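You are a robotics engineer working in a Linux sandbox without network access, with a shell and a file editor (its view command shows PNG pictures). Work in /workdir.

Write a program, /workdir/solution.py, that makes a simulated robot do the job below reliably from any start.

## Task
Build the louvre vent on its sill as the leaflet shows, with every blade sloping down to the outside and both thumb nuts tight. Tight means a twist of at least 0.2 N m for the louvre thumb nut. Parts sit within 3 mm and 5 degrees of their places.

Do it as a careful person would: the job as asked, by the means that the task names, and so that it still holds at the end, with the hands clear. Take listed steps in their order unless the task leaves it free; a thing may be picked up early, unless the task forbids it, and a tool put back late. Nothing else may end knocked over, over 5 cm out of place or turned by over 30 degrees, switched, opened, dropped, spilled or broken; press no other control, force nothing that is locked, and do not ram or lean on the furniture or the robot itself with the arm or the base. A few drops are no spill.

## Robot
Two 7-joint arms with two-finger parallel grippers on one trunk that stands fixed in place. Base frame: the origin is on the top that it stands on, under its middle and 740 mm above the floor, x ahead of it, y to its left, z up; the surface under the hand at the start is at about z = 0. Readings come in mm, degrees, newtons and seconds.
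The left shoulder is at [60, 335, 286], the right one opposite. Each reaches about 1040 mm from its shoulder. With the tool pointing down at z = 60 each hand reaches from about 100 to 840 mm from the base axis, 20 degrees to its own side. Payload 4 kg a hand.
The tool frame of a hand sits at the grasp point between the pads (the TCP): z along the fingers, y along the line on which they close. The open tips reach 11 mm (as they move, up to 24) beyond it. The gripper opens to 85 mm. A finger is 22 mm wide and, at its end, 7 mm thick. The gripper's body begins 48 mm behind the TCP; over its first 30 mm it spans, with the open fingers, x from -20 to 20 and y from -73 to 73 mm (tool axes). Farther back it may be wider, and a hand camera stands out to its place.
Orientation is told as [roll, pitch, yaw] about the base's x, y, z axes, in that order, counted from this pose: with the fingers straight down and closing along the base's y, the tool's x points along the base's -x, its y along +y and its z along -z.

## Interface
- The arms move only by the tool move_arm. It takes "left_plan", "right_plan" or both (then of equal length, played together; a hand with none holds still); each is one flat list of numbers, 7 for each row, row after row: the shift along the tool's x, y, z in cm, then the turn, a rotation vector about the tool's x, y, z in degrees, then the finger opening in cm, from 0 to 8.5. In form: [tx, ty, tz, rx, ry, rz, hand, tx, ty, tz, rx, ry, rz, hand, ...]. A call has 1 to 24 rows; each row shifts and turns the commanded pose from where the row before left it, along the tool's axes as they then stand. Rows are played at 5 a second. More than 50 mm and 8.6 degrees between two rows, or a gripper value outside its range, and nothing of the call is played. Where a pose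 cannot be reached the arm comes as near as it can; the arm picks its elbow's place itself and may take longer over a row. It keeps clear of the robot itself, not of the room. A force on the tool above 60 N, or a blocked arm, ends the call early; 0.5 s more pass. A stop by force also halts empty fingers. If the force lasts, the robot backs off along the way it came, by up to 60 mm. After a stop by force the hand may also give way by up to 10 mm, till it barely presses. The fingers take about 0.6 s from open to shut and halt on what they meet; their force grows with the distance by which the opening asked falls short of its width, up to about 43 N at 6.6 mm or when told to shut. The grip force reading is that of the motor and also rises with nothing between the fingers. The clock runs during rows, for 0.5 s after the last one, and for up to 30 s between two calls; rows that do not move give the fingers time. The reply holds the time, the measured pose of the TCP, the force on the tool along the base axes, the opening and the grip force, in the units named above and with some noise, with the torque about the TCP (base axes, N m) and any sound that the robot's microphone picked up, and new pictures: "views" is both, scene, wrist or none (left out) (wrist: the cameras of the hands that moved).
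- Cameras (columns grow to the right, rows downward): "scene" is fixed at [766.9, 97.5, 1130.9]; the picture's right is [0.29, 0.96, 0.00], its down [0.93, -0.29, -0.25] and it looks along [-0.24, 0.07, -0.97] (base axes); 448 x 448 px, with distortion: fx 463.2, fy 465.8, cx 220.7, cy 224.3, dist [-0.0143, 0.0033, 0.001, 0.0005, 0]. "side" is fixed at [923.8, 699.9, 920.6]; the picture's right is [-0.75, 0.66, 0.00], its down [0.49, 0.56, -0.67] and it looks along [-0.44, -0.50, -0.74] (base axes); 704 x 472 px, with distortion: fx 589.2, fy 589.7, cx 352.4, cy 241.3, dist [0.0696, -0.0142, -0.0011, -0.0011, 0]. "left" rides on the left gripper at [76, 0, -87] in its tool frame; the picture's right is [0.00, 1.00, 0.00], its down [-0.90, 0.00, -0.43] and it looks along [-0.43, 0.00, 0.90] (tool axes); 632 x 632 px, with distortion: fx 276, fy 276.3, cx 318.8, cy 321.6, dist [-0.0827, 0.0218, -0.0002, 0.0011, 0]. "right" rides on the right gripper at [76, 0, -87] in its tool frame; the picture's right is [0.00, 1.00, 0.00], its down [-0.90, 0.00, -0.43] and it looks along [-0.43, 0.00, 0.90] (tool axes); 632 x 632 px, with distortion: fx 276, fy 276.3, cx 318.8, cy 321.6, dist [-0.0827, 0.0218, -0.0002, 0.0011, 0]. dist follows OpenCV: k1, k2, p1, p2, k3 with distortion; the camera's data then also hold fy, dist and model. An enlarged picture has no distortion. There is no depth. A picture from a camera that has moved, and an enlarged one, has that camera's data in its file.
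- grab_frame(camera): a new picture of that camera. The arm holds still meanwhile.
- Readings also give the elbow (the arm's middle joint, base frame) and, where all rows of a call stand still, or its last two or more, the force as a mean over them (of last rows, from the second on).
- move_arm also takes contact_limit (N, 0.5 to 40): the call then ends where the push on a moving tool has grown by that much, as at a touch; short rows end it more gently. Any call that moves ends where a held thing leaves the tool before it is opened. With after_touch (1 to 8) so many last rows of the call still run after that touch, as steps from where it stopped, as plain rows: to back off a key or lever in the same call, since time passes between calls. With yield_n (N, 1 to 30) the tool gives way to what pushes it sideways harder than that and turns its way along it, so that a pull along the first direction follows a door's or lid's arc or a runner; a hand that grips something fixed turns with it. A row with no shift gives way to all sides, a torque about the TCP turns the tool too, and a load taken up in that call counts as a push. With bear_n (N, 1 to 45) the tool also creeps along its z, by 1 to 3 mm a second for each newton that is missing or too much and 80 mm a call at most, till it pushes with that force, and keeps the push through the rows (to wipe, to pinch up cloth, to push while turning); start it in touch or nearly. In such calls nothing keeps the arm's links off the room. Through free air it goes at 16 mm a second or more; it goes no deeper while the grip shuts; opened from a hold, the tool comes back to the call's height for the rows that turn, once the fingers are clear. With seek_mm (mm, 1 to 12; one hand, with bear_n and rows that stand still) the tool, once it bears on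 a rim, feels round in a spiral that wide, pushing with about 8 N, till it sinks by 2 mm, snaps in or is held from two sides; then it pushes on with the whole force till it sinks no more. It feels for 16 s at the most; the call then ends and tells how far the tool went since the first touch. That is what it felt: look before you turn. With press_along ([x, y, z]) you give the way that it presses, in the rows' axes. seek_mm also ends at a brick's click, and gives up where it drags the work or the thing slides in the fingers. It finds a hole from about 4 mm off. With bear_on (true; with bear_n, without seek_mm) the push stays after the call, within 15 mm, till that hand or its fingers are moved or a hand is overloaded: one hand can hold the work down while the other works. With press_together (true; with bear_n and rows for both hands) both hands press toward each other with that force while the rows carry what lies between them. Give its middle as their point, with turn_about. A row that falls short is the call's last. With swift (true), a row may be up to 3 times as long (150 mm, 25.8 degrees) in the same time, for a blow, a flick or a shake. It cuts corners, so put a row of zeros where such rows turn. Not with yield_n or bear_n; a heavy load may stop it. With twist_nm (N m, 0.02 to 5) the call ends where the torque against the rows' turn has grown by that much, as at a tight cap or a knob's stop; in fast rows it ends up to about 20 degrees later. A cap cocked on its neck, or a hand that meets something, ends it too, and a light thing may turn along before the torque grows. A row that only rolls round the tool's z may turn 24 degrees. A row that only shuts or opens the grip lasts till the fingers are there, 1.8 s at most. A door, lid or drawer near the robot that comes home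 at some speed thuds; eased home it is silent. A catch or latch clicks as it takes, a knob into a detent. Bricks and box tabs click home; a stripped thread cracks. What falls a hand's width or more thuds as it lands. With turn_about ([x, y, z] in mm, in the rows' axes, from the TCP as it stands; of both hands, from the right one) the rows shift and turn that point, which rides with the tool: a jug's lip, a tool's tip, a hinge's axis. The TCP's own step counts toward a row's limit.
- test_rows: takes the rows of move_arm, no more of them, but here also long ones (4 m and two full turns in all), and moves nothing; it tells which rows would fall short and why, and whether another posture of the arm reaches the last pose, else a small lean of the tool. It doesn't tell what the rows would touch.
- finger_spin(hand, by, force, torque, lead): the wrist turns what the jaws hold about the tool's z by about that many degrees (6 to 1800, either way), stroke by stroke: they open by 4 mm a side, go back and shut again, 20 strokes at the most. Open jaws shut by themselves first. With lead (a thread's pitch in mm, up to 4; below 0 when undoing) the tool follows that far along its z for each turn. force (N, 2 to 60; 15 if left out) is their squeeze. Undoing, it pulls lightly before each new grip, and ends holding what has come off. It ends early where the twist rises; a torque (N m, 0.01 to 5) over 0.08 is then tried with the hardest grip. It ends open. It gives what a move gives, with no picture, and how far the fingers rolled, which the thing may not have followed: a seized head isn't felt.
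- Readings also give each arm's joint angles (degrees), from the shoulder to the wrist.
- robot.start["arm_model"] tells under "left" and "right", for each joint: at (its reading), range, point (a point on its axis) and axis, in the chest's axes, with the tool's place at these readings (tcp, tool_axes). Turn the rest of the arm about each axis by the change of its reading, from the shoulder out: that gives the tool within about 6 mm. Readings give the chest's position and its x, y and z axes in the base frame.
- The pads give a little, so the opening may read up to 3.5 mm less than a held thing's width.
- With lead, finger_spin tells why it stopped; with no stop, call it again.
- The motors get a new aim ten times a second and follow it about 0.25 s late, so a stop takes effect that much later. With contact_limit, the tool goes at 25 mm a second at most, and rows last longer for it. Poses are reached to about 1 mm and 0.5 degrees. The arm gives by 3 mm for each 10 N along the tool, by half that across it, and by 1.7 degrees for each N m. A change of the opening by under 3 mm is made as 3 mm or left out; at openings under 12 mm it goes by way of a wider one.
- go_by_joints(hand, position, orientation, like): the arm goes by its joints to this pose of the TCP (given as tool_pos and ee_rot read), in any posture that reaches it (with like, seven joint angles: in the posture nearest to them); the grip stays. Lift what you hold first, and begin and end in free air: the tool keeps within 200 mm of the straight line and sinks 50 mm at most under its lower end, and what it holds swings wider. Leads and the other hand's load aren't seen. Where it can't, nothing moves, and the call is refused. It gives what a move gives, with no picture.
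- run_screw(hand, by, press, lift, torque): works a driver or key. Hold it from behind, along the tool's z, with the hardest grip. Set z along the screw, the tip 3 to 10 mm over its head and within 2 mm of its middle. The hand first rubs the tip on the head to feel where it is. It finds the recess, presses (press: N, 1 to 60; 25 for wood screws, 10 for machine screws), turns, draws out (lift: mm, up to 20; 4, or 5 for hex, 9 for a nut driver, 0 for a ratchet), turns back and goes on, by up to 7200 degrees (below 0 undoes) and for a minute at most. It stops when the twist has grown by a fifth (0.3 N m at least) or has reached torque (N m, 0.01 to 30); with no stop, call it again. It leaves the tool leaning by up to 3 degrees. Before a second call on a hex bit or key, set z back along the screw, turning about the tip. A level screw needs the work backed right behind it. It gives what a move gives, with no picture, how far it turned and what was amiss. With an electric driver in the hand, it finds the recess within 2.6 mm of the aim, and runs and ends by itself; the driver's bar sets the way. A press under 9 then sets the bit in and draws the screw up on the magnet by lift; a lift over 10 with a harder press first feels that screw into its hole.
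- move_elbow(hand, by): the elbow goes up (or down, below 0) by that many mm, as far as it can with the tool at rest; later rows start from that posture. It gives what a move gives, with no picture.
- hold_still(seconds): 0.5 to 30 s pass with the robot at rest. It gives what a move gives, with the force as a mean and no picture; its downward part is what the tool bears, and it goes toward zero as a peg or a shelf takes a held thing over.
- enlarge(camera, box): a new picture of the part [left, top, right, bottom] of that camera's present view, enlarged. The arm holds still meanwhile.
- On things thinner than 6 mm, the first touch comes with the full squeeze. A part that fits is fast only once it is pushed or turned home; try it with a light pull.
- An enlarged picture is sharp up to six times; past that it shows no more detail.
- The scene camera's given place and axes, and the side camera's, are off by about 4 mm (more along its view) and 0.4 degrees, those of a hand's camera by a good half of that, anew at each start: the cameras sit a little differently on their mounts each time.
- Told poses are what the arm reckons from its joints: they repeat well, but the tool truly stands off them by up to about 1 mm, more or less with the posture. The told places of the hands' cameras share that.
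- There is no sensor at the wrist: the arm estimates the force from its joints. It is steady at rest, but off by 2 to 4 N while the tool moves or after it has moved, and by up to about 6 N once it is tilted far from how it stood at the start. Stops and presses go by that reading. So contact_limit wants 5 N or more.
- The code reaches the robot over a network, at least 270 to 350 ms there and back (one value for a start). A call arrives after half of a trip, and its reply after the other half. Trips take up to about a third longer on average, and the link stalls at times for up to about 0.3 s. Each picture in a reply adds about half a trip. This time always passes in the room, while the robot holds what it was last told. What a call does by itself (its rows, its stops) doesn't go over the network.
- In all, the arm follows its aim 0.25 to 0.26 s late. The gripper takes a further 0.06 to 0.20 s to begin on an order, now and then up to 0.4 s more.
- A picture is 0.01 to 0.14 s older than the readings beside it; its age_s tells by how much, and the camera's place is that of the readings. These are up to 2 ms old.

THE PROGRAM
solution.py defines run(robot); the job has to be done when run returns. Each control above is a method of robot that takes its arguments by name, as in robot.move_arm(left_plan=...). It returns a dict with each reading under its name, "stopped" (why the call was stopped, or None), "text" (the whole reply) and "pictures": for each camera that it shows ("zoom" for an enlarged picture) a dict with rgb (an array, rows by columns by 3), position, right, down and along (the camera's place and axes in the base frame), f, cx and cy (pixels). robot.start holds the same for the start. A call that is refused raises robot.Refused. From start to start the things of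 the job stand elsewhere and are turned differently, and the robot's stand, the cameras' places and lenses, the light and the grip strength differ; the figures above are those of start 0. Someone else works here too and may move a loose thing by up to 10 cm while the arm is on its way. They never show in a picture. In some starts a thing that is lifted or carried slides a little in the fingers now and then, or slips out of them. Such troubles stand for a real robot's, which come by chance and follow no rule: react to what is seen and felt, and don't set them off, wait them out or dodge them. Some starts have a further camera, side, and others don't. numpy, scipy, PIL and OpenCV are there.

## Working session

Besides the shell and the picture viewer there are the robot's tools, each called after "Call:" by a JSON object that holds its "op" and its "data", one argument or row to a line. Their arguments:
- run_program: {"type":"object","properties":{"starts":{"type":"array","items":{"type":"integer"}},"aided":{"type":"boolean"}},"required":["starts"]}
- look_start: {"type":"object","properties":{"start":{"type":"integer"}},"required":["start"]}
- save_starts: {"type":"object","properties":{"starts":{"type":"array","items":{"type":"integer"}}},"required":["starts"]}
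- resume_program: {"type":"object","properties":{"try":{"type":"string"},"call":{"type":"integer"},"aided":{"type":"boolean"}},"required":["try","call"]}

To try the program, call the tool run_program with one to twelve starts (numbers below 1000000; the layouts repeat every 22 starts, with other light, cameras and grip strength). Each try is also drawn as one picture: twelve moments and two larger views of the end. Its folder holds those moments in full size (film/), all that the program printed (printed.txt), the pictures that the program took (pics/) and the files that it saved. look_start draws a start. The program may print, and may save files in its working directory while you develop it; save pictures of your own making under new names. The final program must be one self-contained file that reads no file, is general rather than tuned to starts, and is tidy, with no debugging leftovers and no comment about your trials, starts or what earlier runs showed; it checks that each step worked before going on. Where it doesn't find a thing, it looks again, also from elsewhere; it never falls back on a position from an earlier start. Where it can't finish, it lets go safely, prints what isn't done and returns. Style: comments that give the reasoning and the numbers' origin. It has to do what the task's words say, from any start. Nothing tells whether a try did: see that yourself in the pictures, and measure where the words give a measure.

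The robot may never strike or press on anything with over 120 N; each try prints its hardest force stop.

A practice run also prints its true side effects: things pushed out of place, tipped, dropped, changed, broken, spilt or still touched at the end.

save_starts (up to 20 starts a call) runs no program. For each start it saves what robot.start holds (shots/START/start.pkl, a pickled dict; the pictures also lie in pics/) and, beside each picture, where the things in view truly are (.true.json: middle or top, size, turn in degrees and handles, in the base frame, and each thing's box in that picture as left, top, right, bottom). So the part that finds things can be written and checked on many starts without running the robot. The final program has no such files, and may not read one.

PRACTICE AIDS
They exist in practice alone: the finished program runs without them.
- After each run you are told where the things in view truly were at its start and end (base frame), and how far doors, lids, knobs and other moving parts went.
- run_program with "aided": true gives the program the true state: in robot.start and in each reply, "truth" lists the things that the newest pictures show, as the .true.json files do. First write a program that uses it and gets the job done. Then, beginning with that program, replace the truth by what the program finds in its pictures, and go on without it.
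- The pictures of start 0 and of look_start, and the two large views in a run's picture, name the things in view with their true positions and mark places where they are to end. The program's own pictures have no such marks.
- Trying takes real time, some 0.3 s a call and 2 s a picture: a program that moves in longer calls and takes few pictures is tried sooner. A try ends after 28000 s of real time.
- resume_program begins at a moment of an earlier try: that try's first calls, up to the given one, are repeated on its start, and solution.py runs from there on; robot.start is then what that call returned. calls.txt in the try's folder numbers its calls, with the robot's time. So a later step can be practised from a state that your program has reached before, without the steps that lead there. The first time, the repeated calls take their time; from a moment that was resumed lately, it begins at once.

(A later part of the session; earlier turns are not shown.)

```bash
cd /workdir && cat src/e_plan.py src/f_job.py
```

```text
# ------------------------------------------------------------------------------ grasps and ways

HIGH = CEILING + 28     # hands and what they hold travel with their lowest point up here
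SHOULDER = np.array([60.0, 330, 286])
WRIST = 309.5           # from the TCP back to the wrist joint
WRIST_REACH = 685.0     # from the shoulder, with the elbow still bent by 40 degrees
STEEPEST = 62.0         # the most that the tool may lean from straight down

Grasp = collections.namedtuple('Grasp', 'tool width opening merit')     # tool: in the part's frame
Way = collections.namedtuple('Way', 'poses merit')                      # the part's poses; the last is its place
Plan = collections.namedtuple('Plan', 'merit arm start grasp way pick place')    # pick, place: postures


def pinches(point, closing, width, straight, leans, beyond, merit=1.0, aside=0.0, room=8.0):
    """Grasps round a point, both ways round, leant about the closing line from the straight
    approach, with the tips that far beyond the point and room to spare on either side."""
    grasps = []
    for lean, side in itertools.product(leans, (1, -1)):
        z = turn(closing, lean)[:3, :3] @ straight
        x = np.cross(closing, z)
        tool = pose(point + (beyond - tip_reach(width)) * z + aside * x, np.array([side * x, side * closing, z]).T)
        grasps.append(Grasp(tool, width, width + 2 * room, merit))
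    return grasps


def edge_on(grasp):
    """Whether this is a blade held by its faces, of which the hand's camera sees only one edge."""
    return grasp.width < 10


def edge_marks(grasp):
    """The places on that edge that tell how the blade sits, in the tool frame: the corner that is
    farthest to the camera's side, and a point next to the pads."""
    corners = carry(inverse(grasp.tool), [(x, 0, z) for x in (-101, 101) for z in (0, 45)])
    sight = corners - CAMERA[:3, 3]
    corner = corners[np.argmax(sight[:, 0] / sight[:, 2])]
    top = carry(inverse(grasp.tool), [(grasp.tool[0, 3] + 30 * np.sign(grasp.tool[0, 0]), 0, 45)])[0]
    return np.array([corner, top])


@functools.cache
def grasps_of(kind, fitting):
    """The ways to hold a part for fitting it, or else all: the others right a fallen part."""
    around, spare = range(0, 360, 15), []
    if kind.endswith('holder'):
        grasps = pinches(20 * Z, Y, 40, -Z, range(-90, 91, 5), 8)
        point = np.array([SHAPES[kind].middle[0], 0, 18])
        spare = pinches(point, Y, 40, -Z, around, 5, 0.8) + pinches(point + (0, 6, -5), X, 31, -Z, around, 4, 0.6)
    elif kind == 'blade':
        def by_faces(places, leans):
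            return [g for x in places for lean in leans
                    for g in pinches(x * X + 35 * Z, Y, 4.5, -Z, [lean], 10, (1 - abs(x) / 150) * (1 - abs(lean) / 150))]

        def by_edges(places, leans):
            # The tips stay a millimetre above a table on which it lies flat.
            return [g for x in places for lean in leans
                    for g in pinches(x * X + 22.5 * Z, Z, 45, -Y, [lean], 1.2, 0.4 - abs(x) / 400 - abs(lean) / 400, room=5)]

        # For fitting, a corner has to be in the camera's view, which reaches 49 degrees off its axis.
        grasps = [g for g in by_faces((0, -25, 25, -50, 50), (0, -15, 15, -30, 30))
                  if unit(carry(inverse(CAMERA), edge_marks(g)[0]))[2] > np.cos(np.radians(46))]
        grasps += by_edges((0, -25, 25), [0])
        spare = by_faces((0, -40, 40, -80, 80), range(-60, 61, 20)) + by_edges((-55, 55, -85, 85), (0, -25, 25))
    elif kind == 'channel':
        grasps = pinches(np.array([-3, 0, 145]), Y, 45, -Z, range(-30, 31, 15), 15)
        spare = pinches(np.array([0, 0, 135]), Y, 45, -Z, around, 5, 0.8)
        spare += [g for y in (-10, 10) for g in pinches(np.array([0, y, 135]), X, 32, -Z, np.sign(y) * np.array([-30, -45, -60]), 5, 0.6)]
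    elif kind == 'head':
        def across(x, lean):
            # Leaning, the tips stay higher, so that their corners clear the table.
            return pinches(x * X + 6 * Z, Y, 52, -Z, [lean], 3.5 - abs(lean) / 6.5, 1 - abs(x) / 100 - abs(lean) / 50)

        # Held 20 mm off its middle toward the hand's camera, one of its holes is in that camera's view.
        grasps = [g for x in (-20, 20) for lean in (0, -15, 15) for g in across(x, lean) if g.tool[0, 0] * x > 0]
        spare = [g for x in (0, -45, 45) for lean in (0, -15, 15, -30, 30) for g in across(x, lean)]
    else:
        grasps = pinches(11 * Z, Y, 26.4, -Z, [0], 7)
        spare = pinches(11 * Z, Y, 26.4, -Z, around, 3, 0.8)
        spare += [g for aside in (-7, 7) for g in pinches(11 * Z, Y, 26.4, -Z, around, 1, 0.4, aside)]
    return [g for g in grasps + ([] if fitting else spare)
            if hand_clearance(g.tool[None], hand_boxes(g.width)[6:], SHAPES[kind].boxes, -np.inf)[0] > 3]


def blade_seat(level, lean=45.0):
    """A blade with its lower edge in the holders' notch (at y -14, z 4), leaning to the inside."""
    return shift(0, -14, SILL_TOP + level * PITCH + 4) @ turn(X, lean) @ shift(z=2.25) @ turn(X, -2 * lean)


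def seat_of(kind, side, level):
    """Where a part belongs, in the sill's frame."""
    if kind == 'blade':
        return blade_seat(level)
    if kind == 'channel':
        return shift(side * (POST_X - 4), 0, SILL_TOP) @ turn(Z, 90 + 90 * side)
    return shift(side * POST_X, 0, {'head': HEAD_FOOT, 'nut': NUT_FOOT}.get(kind, SILL_TOP + level * PITCH))


def ways_to(kind, side, level):
    """The ways by which a part may come to its place, in the sill's frame."""
    seat = seat_of(kind, side, level)
    over = shift(side * POST_X, 0, STUD_TOP + 4)
    if kind == 'blade':
        # Where the hand has no room to lean all the way, the blade tips onto its ledges as it is let go.
        return [Way([shift(z=40) @ blade_seat(level, lean) @ turn(Z, yaw), blade_seat(level, lean) @ turn(Z, yaw)], merit)
                for lean, merit in ((45, 1.0), (35, 0.75), (25, 0.5)) for yaw in (0, 180)]
    if kind == 'channel':
        return [Way([seat @ shift(-35, 0, 1.5), seat], 1.0)]
    if kind == 'head':
        # It comes from the side, so that it does not hide the frame from the camera.
        return [Way([T @ turn(Z, yaw) for T in (shift(0, y, 10) @ over, over, seat)], 1.0) for yaw in (0, 180) for y in (-75, 75)]
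    if kind == 'nut':
        on = shift(z=THREAD_START - NUT_FOOT) @ seat
        return [Way([T @ turn(Z, yaw) for T in (over, on, on @ turn(Z, -120))], 1.0) for yaw in range(0, 360, 30)]
    return [Way([over, seat], 1.0)]


def way_down(T):
    """The way by which a part is set down on the table."""
    return Way([shift(z=25) @ T, T], 1.0)


def lean_of(tool):
    return float(np.degrees(np.arccos(np.clip(-tool[2, 2], -1, 1))))


def held_boxes(shape, grasp):
    return move_boxes(inverse(grasp.tool), shape.boxes)


def lifted(tool, boxes):
    """The pose straight above, from which the hand and these boxes on it can travel.  Far from
    both shoulders the hand leans back up there, or the arm would be too short."""
    toward = SHOULDER * [1, np.sign(tool[1, 3]), 1] - tool[:3, 3]
    for lean in range(0, 31, 5):
        T = pose(tool[:3, 3], turn(unit(np.cross(Z, toward)), lean)[:3, :3] @ tool[:3, :3])
        T = shift(z=max(HIGH - hand_clearance(T[None], boxes, (), most=np.inf)[0], 10)) @ T
        if np.linalg.norm(carry(T, -WRIST * Z) - toward - tool[:3, 3]) < WRIST_REACH:
            break
    return T


def way_in(shape, grasp, poses):
    """The tool's poses as it brings a part through these poses from the height of travel."""
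    tools = [T @ grasp.tool for T in poses]
    return [lifted(tools[0], np.r_[hand_boxes(grasp.width), held_boxes(shape, grasp)])] + tools


def way_out(grasp, tool):
    """The open hand's poses as it leaves a part: a finger under the part is drawn out first."""
    clear = tool @ shift(z=-30) if abs(tool[2, 1]) > 0.2 else shift(z=30) @ tool
    return [tool, clear, lifted(clear, hand_boxes(grasp.opening))]


def room_for(grasp, tools, obstacles):
    """How freely the hand passes through these poses: 1 with room to spare, 0 where it would touch.
    The pads often have to come close to something; that must not hide how close the rest comes."""
    poses = line_of(tools, 14)
    boxes = hand_boxes(grasp.opening)
    pads = np.r_[boxes[:2], hand_boxes(grasp.width)[:2]]
    if hand_clearance(poses, pads, ()).min() < 0.9:
        return 0.0
    close = hand_clearance(poses, pads, obstacles, -np.inf, 10).min()
    wide = hand_clearance(poses, boxes[2:], obstacles, 0, 22).min()
    return float(np.sqrt(ramp(close, 1, 8) * ramp(wide, 4, 22)))


def plans(arms, part, grasps, starts, ways, things, loose):
    """The choices of an arm, a start pose, a grasp and a way that bring a part to its place, best
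    first.  Each check can only lower a choice's merit, so only the leading choice is checked on."""
    obstacles = np.concatenate([POLE] + [t.boxes() for t in things if t is not part])
    movable = np.concatenate([POLE] + [t.boxes() for t in loose if t is not part])
    ways = [way for way in ways if hand_clearance(line_of([shift(z=HIGH) @ way.poses[0]] + way.poses, 20),
                                                  part.shape.boxes, movable, -np.inf).min() > 4]

    @functools.cache
    def path(g, s=None, w=None):
        tools = way_in(part.shape, grasps[g], [starts[s]] if w is None else ways[w].poses)
        return tools if w is None else tools + way_out(grasps[g], tools[-1])[1:]

    @functools.cache
    def room(g, **end):
        return room_for(grasps[g], path(g, **end), np.r_[obstacles, BASES])

    @functools.cache
    def posture(a, g, **end):
        other = PARKING[-arms[a].side]
        q, merit = best_posture(arms[a], path(g, **end), np.r_[obstacles, other])
        return q, merit * room_for(grasps[g], path(g, **end), other)

    choices = []
    for g, grasp in enumerate(grasps):
        leans = [[lean_of(T @ grasp.tool) for T in poses] for poses in (starts, [way.poses[-1] for way in ways])]
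        for (s, first), (w, _) in itertools.product(*([(k, v) for k, v in enumerate(x) if v < STEEPEST] for x in leans)):
            choices += [(-grasp.merit * ways[w].merit * (1 - (first / 100) ** 2), 0, a, s, g, w) for a in range(len(arms))]
    heapq.heapify(choices)
    while choices:
        merit, checked, a, s, g, w = heapq.heappop(choices)
        if checked == -4:
            yield Plan(-merit, arms[a], starts[s], grasps[g], ways[w], posture(a, g, s=s)[0], posture(a, g, w=w)[0])
            continue
        # The end with fewer poses goes first: one check there tells about many choices.
        end = {'s': s} if (checked % 2 == 0) == (len(starts) <= len(ways)) else {'w': w}
        factor = room(g, **end) if checked > -2 else np.sqrt(max(posture(a, g, **end)[1], 0))
        if factor > 0:
            heapq.heappush(choices, (merit * factor, checked - 1, a, s, g, w))


def viewpoints(target, far):
    """Tool poses whose camera has the target that far off, in the part of its picture that is free
    of the fingers."""
    poses = []
    for (lean, bearing), roll in itertools.product([(0, 0)] + [(28, b) for b in range(0, 360, 60)], range(0, 360, 45)):
        axes = turn(Z, bearing) @ turn(Y, lean) @ turn(Z, roll - bearing) @ pose(axes=DOWN)
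        poses.append(pose(target) @ axes @ shift(z=-far) @ turn(Y, 8) @ pose(-CAMERA[:3, 3]))
    return np.array(poses)


# ---------------------------------------------------------------------------- knowing the table

KIT = {'channel': 2, 'head': 1, 'grey holder': 4, 'black holder': 4, 'nut': 2}
LEAFLET_TOP = 265.0
# Places to look at, for the left hand; the right one takes their mirror images.  A picture from
# 460 mm up takes in half a metre square or more: the first two cover most of what an arm reaches.
OUTLOOKS = (((280, 130), (480, 330)), ((560, 80), (320, 430)), ((200, 200), (660, 330)))
# Scores of match: a part that is there gives 0.35 to 0.85, bare table or another thing under 0.25.
SURE, LIKELY, GONE = 0.45, 0.25, 0.15
SEARCHES = 4    # for one missing part


class Table:
    """What is where on the table, and the arms' ways above it."""

    def __init__(self, robot):
        self.robot = robot
        self.arms = [Arm(robot, 'left'), Arm(robot, 'right')]
        self.random = np.random.default_rng(0)
        self.things = []        # all that is known, but for what a hand holds
        self.loose = []         # those of them that are still to be fitted
        self.fitted = []        # and those that are, in the leaflet's order
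        self.missing = []       # parts to be looked for, with the pose in which they were last known
        self.floor = LEAFLET_TOP    # the height that travel keeps above; lower once the leaflet is found
        self.sill = None
        self.spots = None       # places that are surely on the table
        self.slots = []         # the poses of the blades in their rack

    def others(self, thing):
        return [t for t in self.things if t is not thing]

    def obstacles(self):
        return np.concatenate([POLE] + [t.boxes() for t in self.things])

    def hiding(self, thing, pictures):
        return in_the_way(self.others(thing), thing.shape, thing.pose, pictures)

    def add(self, part):
        self.things.append(part)
        self.loose.append(part)

    def remove(self, part):
        self.things = self.others(part)
        self.loose = [t for t in self.loose if t is not part]
        self.fitted = [t for t in self.fitted if t is not part]

    def lose(self, part):
        self.remove(part)
        self.missing.append(part)

    def other_arm(self, arm):
        return self.arms[arm is self.arms[0]]

    def travel(self, arm, posture):
        """Takes the arm to a posture above all things, the other arm having made room."""
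        self.park(self.other_arm(arm))
        self.swing(arm, posture)

    def swing(self, arm, posture):
        obstacles = np.r_[self.obstacles(), self.other_arm(arm).boxes()]
        for q in route(arm, posture, obstacles, self.random, self.floor):
            arm.go_by_joints(q)

    def park(self, arm):
        if not arm.parked:
            self.swing(arm, best_posture(arm, [PARKED[arm.side]], POLE)[0])
            arm.parked = True

    def look(self, arm, around=None):
        """A picture from the hand, with what the robot hides in it marked."""
        picture = arm.picture(around)
        picture.bias = arm.bias
        own = move_boxes(arm.tool, np.r_[hand_boxes(round(arm.gap))[:7], arm.load])
        pole = [box((-20, 20), (-20, 20), (z, z + 100)) for z in range(0, 800, 100)]
        for b in np.r_[own, self.other_arm(arm).boxes(), BASES, POLE[1:], pole]:
            picture.cover(box_corners(b))
        return picture

    def views(self, arm, target, far, count, size=None, whim=5):
        """Pictures of the target from that far, with the hand turned differently for each; with a
        size, enlarged to take in so many mm round it.  Fewer if the arm cannot get there.
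        With more whim, the first view is less often the plain one from above."""
        obstacles = np.r_[self.obstacles(), PARKING[-arm.side]]
        poses = viewpoints(target, far)
        poses = poses[hand_clearance(poses, hand_boxes(85), np.r_[obstacles, BASES], self.floor) > 28]
        eyes = (poses @ CAMERA)[:, :3, 3]
        clear = np.array([not blocked(target[None], eye, [s for t in self.things if point_gaps(target[None], t.boxes()).min() > 5
                                                         for s in t.solids()])[0] for eye in eyes])
        pictures = []
        if len(poses):
            q, miss = arm.chain.postures(poses, np.zeros(len(poses)))
            merit = posture_merit(arm, q, miss, obstacles)
            fresh = np.array([300 - 3 * lean_of(T) for T in poses]) - np.abs(q[:, 6]) / 10 + self.random.uniform(0, whim, len(q))
            while len(pictures) < count and merit.max() > 0.3:
                best = np.argmax((merit > 0.3) * merit * fresh * np.where(clear, 1, 0.2))
                merit[best] = 0
                try:
                    self.travel(arm, q[best])
                except Trouble as trouble:
                    print(f'a view is left out: {trouble}')
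                    continue
                pictures.append(self.look(arm, size and target + block(*[(-size, size)] * 3)))
                unlike = [angle(T, poses[best]) + np.linalg.norm(eye - eyes[best]) / 3 for T, eye in zip(poses, eyes)]
                fresh = np.minimum(fresh, unlike) if len(pictures) > 1 else np.array(unlike)
        return pictures

    def close_views(self, target, size=None, count=3, whim=5):
        """Pictures of a place, by the arm that is nearest or already at work."""
        pictures = []
        for arm in sorted(self.arms, key=lambda a: np.linalg.norm(target - a.chain.shoulder) + 200 * a.parked):
            pictures += self.views(arm, target, 360, count - len(pictures), size, whim)
        return pictures

    def overview(self, arm, places):
        return [p for x, y in places for p in self.views(arm, np.array([x, arm.side * y, 0]), 460, 1)]

    def survey(self):
        """Finds the sill, the leaflet and all parts, and the cameras' true seats on the hands."""
        for arm in self.arms:
            if arm.tool[2, 3] < 330:
                arm.move(pose(np.r_[arm.tool[:2, 3], 330], arm.tool[:3, :3]), contact_limit=15)
        seen, outlooks = {arm: self.overview(arm, OUTLOOKS[0]) for arm in self.arms}, list(OUTLOOKS[1:])

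        def insist(kind, find, sure, least):
            """Adds what find gives, having looked from further places as long as it was in doubt."""
            while True:
                score, T = (find(sum(seen.values(), [])) or [(0, None)])[0]
                note(kind, score, T is not None and apart(np.eye(4), T))
                if score > sure or not outlooks:
                    break
                places = outlooks.pop(0)
                for arm in self.arms:
                    seen[arm] += self.overview(arm, places)
            if score < least:
                raise Trouble(f'the {kind} is nowhere to be seen')
            self.things.append(Thing(kind, T))
            return self.things[-1]

        self.sill = insist('sill', lambda pictures: detect(pictures, 'sill', (350, 0), 550, 1), 0.3, GONE)
        poses = []
        for arm in self.arms:
            seen[arm] += self.views(arm, self.sill.middle(), 330, 4)
            poses.append(self.calibrate(arm, seen[arm]))
        self.sill.pose = between(*poses, 0.5)
        for arm, T in zip(self.arms, poses):
            arm.bias = T @ inverse(self.sill.pose)
        insist('leaflet', find_leaflet, 1.25, 1)
        self.floor = CEILING
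        middle = self.sill.middle()
        rack = insist('rack', lambda pictures: detect(pictures, 'rack', middle, 560, 1, things=self.things), SURE, LIKELY)
        for y in SLOTS:
            self.add(Thing('blade', rack.pose @ shift(0, y, RACK_FLOOR)))
        pictures = sum(seen.values(), [])
        for kind, count in KIT.items():
            found = detect(pictures, kind, middle, 560, count + 1, things=self.things)
            note(kind, [round(s, 2) for s, _ in found])
            for score, T in (found + [(0, self.sill.pose)] * count)[:count]:
                (self.add if score > SURE else self.missing.append)(Thing(kind, T))
        for part in self.loose:
            self.locate(part, best_views(pictures, part.shape, part.pose, self.hiding(part, pictures)), 4)
        self.slots = [t.pose for t in self.loose if t.kind == 'blade']
        # Whatever lies between the things that stand on the table is table too.
        hull = ConvexHull([t.middle()[:2] for t in self.things]).equations
        grid = np.array(list(itertools.product(range(0, 900, 20), range(-600, 600, 20), [0.0])))
        self.spots = grid[(grid[:, :2] @ hull[:, :2].T + hull[:, 2]).max(1) < 0]

    def calibrate(self, arm, pictures):
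        """Fits the sill and the camera's seat together: seen from all sides, only the true seat
        puts the sill in one place."""
        shape = self.sill.shape
        fits = []
        for flip in (0, 180):
            for picture in pictures:
                picture.set_fix(np.eye(4))
            T = home_in(pictures, shape, self.sill.pose @ turn(Z, flip), Z, (X, Y), 9, 2, finest=1.5)[1]
            T, share = refine(pictures, shape, T, (5, 5, 0.5, 0, 0, 2), 8, calibrate=True)
            fits.append((share, T, inverse(pictures[0].told) @ pictures[0].frame))
        share, self.sill.pose, arm.fix = max(fits, key=lambda f: f[0])
        note('calibration', arm.name, [round(f[0], 2) for f in fits], apart(np.eye(4), self.sill.pose), apart(np.eye(4), arm.fix))
        for picture in pictures:
            picture.set_fix(arm.fix)
        return self.sill.pose

    def locate(self, part, pictures, reach):
        """Fits a resting part within reach of where it was.  False if it is not there."""
        if not pictures:
            return False
        others = self.hiding(part, pictures)
        turns = not spins_freely(part.kind, part.pose)
        score, T = home_in(pictures, part.shape, part.pose, Z, (X, Y), reach, turns * np.degrees(reach / part.shape.radius), others)
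        T, share = refine(pictures, part.shape, T, (2, 2, 0, 0, 0, 2 * turns), 2, others, pose(part.middle()))
        note('locate', part.kind, score, share, apart(part.pose, T))
        if score > LIKELY and share > 0.6 or score > SURE and len(pictures) > 1 or part.faint and score > GONE and share > 0.45:
            part.pose = T
            return True
        return False

    def watch(self, pictures):
        """Notes as missing each loose part whose place these pictures show without it."""
        near = np.array(list(itertools.product((-2, 0, 2), (-2, 0, 2), [0])))
        # A blade lies loose on its ledges till the next holders are on.
        for part in [t for t in self.loose + [t for t in self.fitted[-1:] if t.kind == 'blade'] if not t.faint]:
            others = self.hiding(part, pictures)
            scores = [match(p, part.shape, part.pose, near, 1.5 / p.scale(part.middle()) + 1, others).max() for p in pictures
                      if p.scale(part.middle()) > 0.5 and in_sight(p, part.shape, part.pose, others) > 0.7]
            if scores and max(scores) < 1.5 * GONE: note('watch', part.kind, part.middle(), max(scores))
            if scores and max(scores) < GONE:
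                self.lose(part)

    def hunt(self):
        """Looks for the missing parts: round where they were last, then everywhere.  Each new
        search for a part looks from other sides."""
        wanted = [part for part in self.missing if part.searches < SEARCHES]
        for part in wanted:
            if part in self.missing:
                middle = part.middle() * [1, 1, 0]
                pictures = self.close_views(middle + 30 * Z, 170 if part.searches % 2 else None,
                                            5 if part.searches else 4, 5 + 150 * part.searches)
                part.searches += 1
                self.watch(pictures)
                self.pick_out(pictures, middle, 260, askew=True)
        if any(part in self.missing for part in wanted):
            pictures = [p for arm in self.arms for p in self.overview(arm, sum(OUTLOOKS, ()))]
            self.watch(pictures)
            self.pick_out(pictures, np.array([400, 0, 0]), 640)

    def pick_out(self, pictures, middle, reach, askew=False):
        """Goes to what looks like a missing part in these pictures, and takes a close look.
        With askew, a part is also looked for that does not lie on the bare table."""
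        tried = []
        for part in list(self.missing):
            found = [f for rest in resting(part.kind) for f in detect(pictures, part.kind, middle, reach, 2, rest, self.things)]
            if askew and max(found, key=lambda f: f[0], default=[0])[0] < SURE:
                found += detect_askew(pictures, part.kind, middle, reach, self.things, self.random)[:2]
            note('hunt', part.kind, [(round(s, 2), carry(T, part.shape.middle).round().tolist()) for s, T in found if s > 0.15])
            for score, T in sorted(found, key=lambda f: -f[0])[:5]:
                place = carry(T, part.shape.middle)
                on_table = (np.linalg.norm((self.spots - place)[:, :2], axis=1).min() < 250
                            and point_gaps(place[None], np.r_[POLE, BASES]).min() > 5)
                if score > LIKELY - 0.05 and on_table and not any(k == part.kind and np.linalg.norm(place - p) < 25 for k, p in tried):
                    tried.append((part.kind, place))
                    if self.identify(part, T):
                        break

    def identify(self, part, guess):
        """Tells from close by whether the part is where this guess has it, and how it lies."""
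        shape = part.shape
        place = carry(guess, shape.middle)
        pictures = self.close_views(place, 0.7 * shape.radius + 15, 4)
        if len(pictures) < 2:
            return False
        others = in_the_way(self.things, shape, guess, pictures)
        rests = [pose(place * [1, 1, 0]) @ T for T in resting(part.kind)]
        fits = [home_in(pictures, shape, T, Z, (X, Y), 14, 0 if spins_freely(part.kind, T) else 180, others) for T in rests]
        # A pose on the bare table is the likelier one, and is taken unless another fits clearly better.
        askew = detect_askew(pictures, part.kind, place, shape.radius + 25, self.things, self.random)
        askew.append(home_in(pictures, shape, refine(pictures, shape, guess, (2,) * 6, 3, others)[0], Z, (X, Y), 1, 0, others))
        fits += [(score - 0.06, T) for score, T in askew]
        score, T = max((f for f in fits if can_rest(shape, f[1], self.things)), key=lambda f: f[0], default=(0, guess))
        share = refine(pictures, shape, T, (0.5,) * 6, 2, others)[1]
        note('identify', part.kind, [round(s, 2) for s, _ in fits], share, carry(T, shape.middle), T[:3, 0], T[:3, 2])
        debug(pictures, part.kind, T, others)
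        if score < LIKELY or share < 0.45:
            return False
        part.faint = np.linalg.norm(part.middle() - carry(T, shape.middle)) < 5
        part.pose, part.searches = T, 0
        self.missing.remove(part)
        self.add(part)
        return True
```

```bash
cd /workdir && sed -n 1,290p src/g_build.py
```

```text
# ------------------------------------------------------------------------------------- building

STEPS = [step for level in range(4) for step in (('grey holder', 1, level), ('black holder', -1, level), ('blade', 0, level))]
STEPS += [('channel', 1, 0), ('channel', -1, 0), ('head', 0, 0), ('nut', 1, 0), ('nut', -1, 0)]
GUARD = 14      # N: ends a move through what should be free air; the reading itself is off by up to 6
TOUCH = 8       # N: the least that is surely a touch
SEATED = 3.5    # mm: a touch this near the expected height is the seat; the nearest rim lies 5 mm higher
TORQUE = 0.4    # N m: twice what is asked, since the wrist's reading is off by some 0.1
TRIES = 14      # moves and searches that one step may take


class Hold:
    """A part that has just been gripped, and how it sits in the fingers from then on."""

    def __init__(self, arm, part, grasp):
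        self.arm, self.shape, self.grasp = arm, part.shape, grasp
        self.kind = part.kind
        self.sits = self.seems = inverse(grasp.tool)    # its pose in the tool frame: truly, and to the camera
        if edge_on(grasp):
            self.gauge(part.pose)

    def pictures(self):
        spots = edge_marks(self.grasp)[:, None] if edge_on(self.grasp) else [carry(self.sits, self.shape.corners)]
        return [self.arm.picture(carry(self.arm.tool, spot)) for spot in spots]

    def gauge(self, resting_pose):
        """Edge on, depth is told only by the edge's width, with an error of some mm.  But while the
        blade still rests, its height is known, and so its corner tells where it is lengthwise.
        The error stays the same: from then on only what changes counts."""
        def along_pads(T):
            return inverse(self.grasp.tool @ twist(apart(self.grasp.tool, inverse(T) @ tool) * [1, 0, 1, 0, 1, 0]))

        pictures, tool = self.pictures(), self.arm.tool
        T = refine(pictures, self.shape, tool @ along_pads(resting_pose), (0, 1, 0, 0.5, 0, 0.5), 2)[0]
        shifts = np.outer(np.arange(-10, 10, 0.25), T[:3, 0])
        self.sits = self.seems = along_pads(pose(shifts[match(pictures[0], self.shape, T, shifts, 0.3).argmax()]) @ T)
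        note('gauge', apart(resting_pose, tool @ self.sits))
        self.seems = self.slide(pictures)[0] @ self.sits

    def slide(self, pictures=None):
        """How the part has moved in the tool frame, and the share of its edges that bears that out.
        It can slide and turn only along the pads."""
        pictures, tool, shape = pictures or self.pictures(), self.arm.tool, self.shape
        fingers = [box_planes(b) for b in move_boxes(tool, hand_boxes(self.grasp.width)[:7])]
        x, y, z = tool[:3, :3].T
        if edge_on(self.grasp):
            # A wide search alone can be caught by an edge in the background.
            fits = [refine(pictures, shape, tool @ self.seems, (3, 0.5, 2, 0.3, 3, 0.3), span, fingers, tool) for span in (0.8, 4)]
        else:
            starts = [home_in(pictures, shape, tool @ turn(Y, degrees) @ self.seems, y, (x, z), 7, 2.5, fingers, 0.4)[1]
                      for degrees in (0, -5, 5, -10, 10)]
            fits = [refine(pictures, shape, T, (1.5, 0.5, 1.5, 0.3, 2, 0.3), 1.5, fingers, tool) for T in starts]
        # Of poses that fit about as well, the one that calls for the least slide is the likeliest.
        slides = [(inverse(tool) @ T @ inverse(self.seems), share) for T, share in fits]
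        slide, share = max(slides, key=lambda s: s[1] - (angle(np.eye(4), s[0]) + distance(np.eye(4), s[0])) / 200)
        note('held', self.kind, [round(s, 2) for _, s in slides], apart(np.eye(4), slide))
        debug(pictures, self.kind, tool @ slide @ self.seems, fingers)
        return slide, share


class Job(Table):
    """The steps of the leaflet."""

    def __init__(self, robot):
        super().__init__(robot)
        self.failed = []            # plans that met something
        self.hold = None            # of the part that was gripped last
        self.setback = self.tipped = False
        self.twists = [1, -1, 1]    # the first nut is tried again once the second has pulled the head down

    # Choosing what to move where.

    def plans(self, part, starts, ways, fitting):
        """The plans for a part, best first; those much like one that has failed come last."""
        def ends(plan):
            return [T @ plan.grasp.tool for T in (plan.start, plan.way.poses[-1])]

        starts, doubtful = [U for T in starts for U in twins(part.kind, T)], []
        for plan in plans(self.arms, part, grasps_of(part.kind, fitting), starts, ways, self.things, self.loose):
            if any(plan.arm is old.arm and all(distance(A, B) < 15 and angle(A, B) < 12 for A, B in zip(ends(plan), ends(old)))
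                   for old in self.failed):
                doubtful.append(plan)
            else:
                yield plan
        yield from doubtful

    def free_spots(self, part):
        """Places on the table with room for this part and a hand, the roomiest first."""
        obstacles = np.concatenate([POLE, BASES] + [t.boxes() for t in self.others(part)])
        size = np.linalg.norm(part.shape.corners[:, :2] - part.shape.middle[:2], axis=1).max()
        room = np.minimum(point_gaps(self.spots, obstacles).min(1), point_gaps(self.spots + 120 * Z, obstacles).min(1))
        spots = []
        for k in np.argsort(-room):
            if room[k] > min(size, 40) + 8 and all(np.linalg.norm(self.spots[k] - spot) > 70 for spot in spots):
                spots.append(self.spots[k])
        return spots[:8]

    def stands(self, part, spot, quarters):
        """The poses in which the part has room on this spot, so many quarter turns off upright.
        For no spot: in the rack's free slots."""
        if spot is None:
            poses = [slot @ turn(Z, yaw) for slot in self.slots for yaw in (0, 180)]
        else:
            poses = [pose(spot) @ turn(Z, yaw) @ T for T in resting(part.kind) if quarter_turns(part.kind, T) == quarters
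                     for yaw in range(0, 360, 45)]
        around = np.concatenate([t.boxes() for t in self.others(part) if spot is not None or t.kind != 'rack'])
        return [T for T in poses if hand_clearance(T[None], part.shape.boxes, around, -np.inf)[0] > (2 if spot is None else 8)]

    def relay(self, part, ways):
        """A plan that sets the part down where it can be taken better, and more upright if it has
        fallen over; or None.  It is worth as much as its worse half."""
        if not next(self.plans(part, [part.pose], [way_down(T) for T in twins(part.kind, part.pose)], False), None):
            return None
        lying = quarter_turns(part.kind, part.pose)
        best = None
        # Failing a quarter turn toward upright, it is moved as it lies to where there is room for that.
        for quarters in sorted({max(lying - 1, 0), lying}):
            for spot in [None] * (part.kind == 'blade') + self.free_spots(part):
                goals = [way_down(T) for T in self.stands(part, spot, quarters - 1)] if quarters else ways
                stands, onward = self.stands(part, spot, quarters), {}
                for plan in itertools.islice(self.plans(part, stands, goals, not quarters), 100):
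                    for T in twins(part.kind, plan.start)[:2]:
                        onward.setdefault(T.round(3).tobytes(), way_down(T)._replace(merit=np.sqrt(plan.merit)))
                # A quarter turn is a gain even where the next move is not yet in sight.
                for T in stands * (quarters < lying):
                    onward.setdefault(T.round(3).tobytes(), way_down(T)._replace(merit=0.3))
                plan = next(self.plans(part, [part.pose], list(onward.values()), False), None)
                if plan and (not best or plan.merit > best.merit):
                    best = plan
                if best and best.merit > 0.2:
                    return best
            if best and best.merit > 0.03:
                break
        return best

    def make_room(self, part, ways):
        """A neighbour that stands in the part's way and a plan that moves it off; or None."""
        def gap(other):
            return min(np.linalg.norm(other.middle() - p) for p in (part.middle(), ways[0].poses[-1][:3, 3]))

        for other in sorted((t for t in self.loose if t is not part), key=gap)[:6]:
            self.remove(other)
            helps = next(self.plans(part, [part.pose], ways, True), None) or self.relay(part, ways)
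            self.add(other)
            if helps:
                spots = sorted(self.free_spots(other), key=lambda spot: -np.linalg.norm(spot - other.middle()))
                for spot in [None] * (other.kind == 'blade') + spots:
                    stands = [T for quarters in range(quarter_turns(other.kind, other.pose) + 1) for T in self.stands(other, spot, quarters)]
                    plan = next(self.plans(other, [other.pose], [way_down(T) for T in stands if distance(T, other.pose) > 30], False), None)
                    if plan:
                        return other, plan
        return None

    def choose(self, kind, ways):
        """What to move next toward this step: a part, its plan, and whether that is the step itself."""
        parts = [t for t in self.loose if t.kind == kind]
        options = [(part, next(self.plans(part, [part.pose], ways, True), None)) for part in parts]
        options = [(part, plan, True) for part, plan in options if plan]
        if options and kind == 'blade':
            # The blade next to the sill goes first: the louvre soon stands in the hand's way.
            return min(options, key=lambda o: distance(o[0].pose, self.sill.pose) + 500 * (o[1].merit < 0.1))
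        if options:
            return max(options, key=lambda o: o[1].merit)
        for part in sorted(parts, key=lambda t: quarter_turns(kind, t.pose)):
            plan = self.relay(part, ways)
            if plan:
                return part, plan, False
        for part in parts:
            other = self.make_room(part, ways)
            if other:
                return *other, False
        raise Trouble(f'no way to fit a {kind}' if parts else f'no {kind} is to be found')

    # Moving a part.

    def go(self, arm, *goals, **options):
        """A move that should touch nothing."""
        stopped = arm.move(*goals, contact_limit=GUARD, **options)
        if stopped:
            raise Trouble(f'the {arm.name} hand was stopped: {stopped}')

    def back_out(self, arm):
        """Takes the hand back to the height of travel by the way that it came."""
        while arm.back:
            if all(arm.move(arm.back[-1], contact_limit=force) for force in (GUARD, 25, 35)):
                raise Trouble(f'the {arm.name} hand is stuck')
            arm.back.pop()

    def look_round(self, arm):
        """A picture before the hand goes down.  Someone may have moved something into its way."""
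        picture, known = self.look(arm), len(self.missing)
        self.watch([picture])
        if len(self.missing) > known:
            raise Trouble(f'a {self.missing[-1].kind} is not where it was')
        return picture

    def pick(self, part, plan):
        arm, grasp = plan.arm, plan.grasp
        part.pose = plan.start
        self.travel(arm, plan.pick)
        arm.back = [arm.tool]
        for height, reach in ((55, 6), (0, 4)):
            if not self.locate(part, [self.look_round(arm)], reach):
                self.lose(part)
                raise Trouble(f'the {part.kind} is not where it was')
            arm.settle()
            arm.back.append(arm.tool)
            stopped = arm.move(shift(z=height) @ part.pose @ grasp.tool, opening=grasp.opening, contact_limit=GUARD)
            if stopped:
                self.failed.append(plan)
                self.lose(part)
                raise Trouble(f'the hand met something over the {part.kind}: {stopped}')
        arm.move(opening=max(grasp.width - 8, 0), rest=1)
        if not arm.grips(grasp.width):
            gap = arm.gap
            arm.let_go(grasp.opening)
            self.lose(part)
            raise Trouble(f'the fingers closed to {gap} mm on the {part.kind}')
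        self.remove(part)
        arm.load, arm.width = held_boxes(part.shape, grasp), grasp.width
        arm.back = [way_in(part.shape, grasp, [part.pose])[0]]
        self.hold = Hold(arm, part, grasp)

    def frame_error(self, picture, without=None):
        """How far this picture puts the sill and what is on it from their known place.  What the
        arm reckons in this posture is off by as much, so goals near the sill are moved alike."""
        built = [t for t in [self.sill] + self.fitted if t is not without]
        others = in_the_way([t for t in self.things if t not in built], self.sill.shape, self.sill.pose, [picture])
        error, share = refine([picture], joined(built), picture.bias, (1, 1, 1, 0.15, 0.15, 0.15), 2, others, picture.frame)
        note('frame', share, apart(self.sill.pose @ shift(z=180), error @ self.sill.pose @ shift(z=180)))
        # A standing frame shows two thirds of its edges or more in their places, a tipped one under half.
        self.tipped |= share < 0.55 and picture.dist is not None and len(self.fitted) <= STEPS.index(('head', 0, 0))
        return error if share > 0.4 else picture.bias

    def place(self, part, plan, fitting):
        arm, grasp = plan.arm, plan.grasp
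        self.travel(arm, plan.place)
        picture = self.look_round(arm)
        error = self.frame_error(picture) if fitting else np.eye(4)
        slide, share = self.hold.slide()
        if fitting and self.tipped:
            raise Trouble('the sill does not stand as it did')
        if fitting and share <= 0.45:
            raise Trouble('it is not seen clearly in the fingers')
        if fitting and edge_on(grasp) and (np.abs(apart(np.eye(4), slide)) > (2, 2, 3, 2, 2, 2)).any():
            raise Trouble('it has slid in the fingers')
        held = slide @ self.hold.sits if share > 0.45 else self.hold.sits
        goals = [error @ T @ inverse(held) for T in plan.way.poses]
        arm.back = [arm.tool]
        arm.settle()
        self.go(arm, goals[0])
        arm.back.append(goals[0])
        arm.settle()
        (getattr(self, 'fit_' + part.kind.split()[-1]) if fitting else self.set_down)(arm, *goals[1:])
        note('at seat', apart(goals[-1] @ held, arm.tool @ held))
        arm.let_go(grasp.opening)
        part.pose = plan.way.poses[-1]
        self.add(part)
        arm.back = way_out(grasp, arm.tool)[:0:-1]

    def carry(self, part, plan, fitting):
        """Brings a part to its place.  One that will not go there is put back."""
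        arm = plan.arm
        self.pick(part, plan)
        undo = plan._replace(way=way_down(part.pose), place=plan.pick)
        for goal in (plan, plan, undo, undo):
            try:
                self.back_out(arm)
                self.place(part, goal, fitting and goal is plan)
                break
            except Slipped:
                part.pose = arm.tool @ inverse(plan.grasp.tool)
                self.missing.append(part)
                arm.let_go(plan.grasp.opening)
                raise
            except Trouble as trouble:
                print(f'{part.kind}: {trouble}')
        if arm.width:
            self.put_down(arm)
            self.missing.append(part)
        self.back_out(arm)
        if goal is undo:
            self.failed.append(plan)
            raise Trouble(f'the {part.kind} did not get to its place')

    def put_down(self, arm):
        """The last resort: what the hand holds goes straight down till it touches, and is let go."""
        arm.back.append(arm.tool)
        arm.move(shift(z=-hand_clearance(arm.tool[None], arm.load, (), most=np.inf)[0] - 2) @ arm.tool, contact_limit=TOUCH)
        arm.let_go(arm.width + 16)
```

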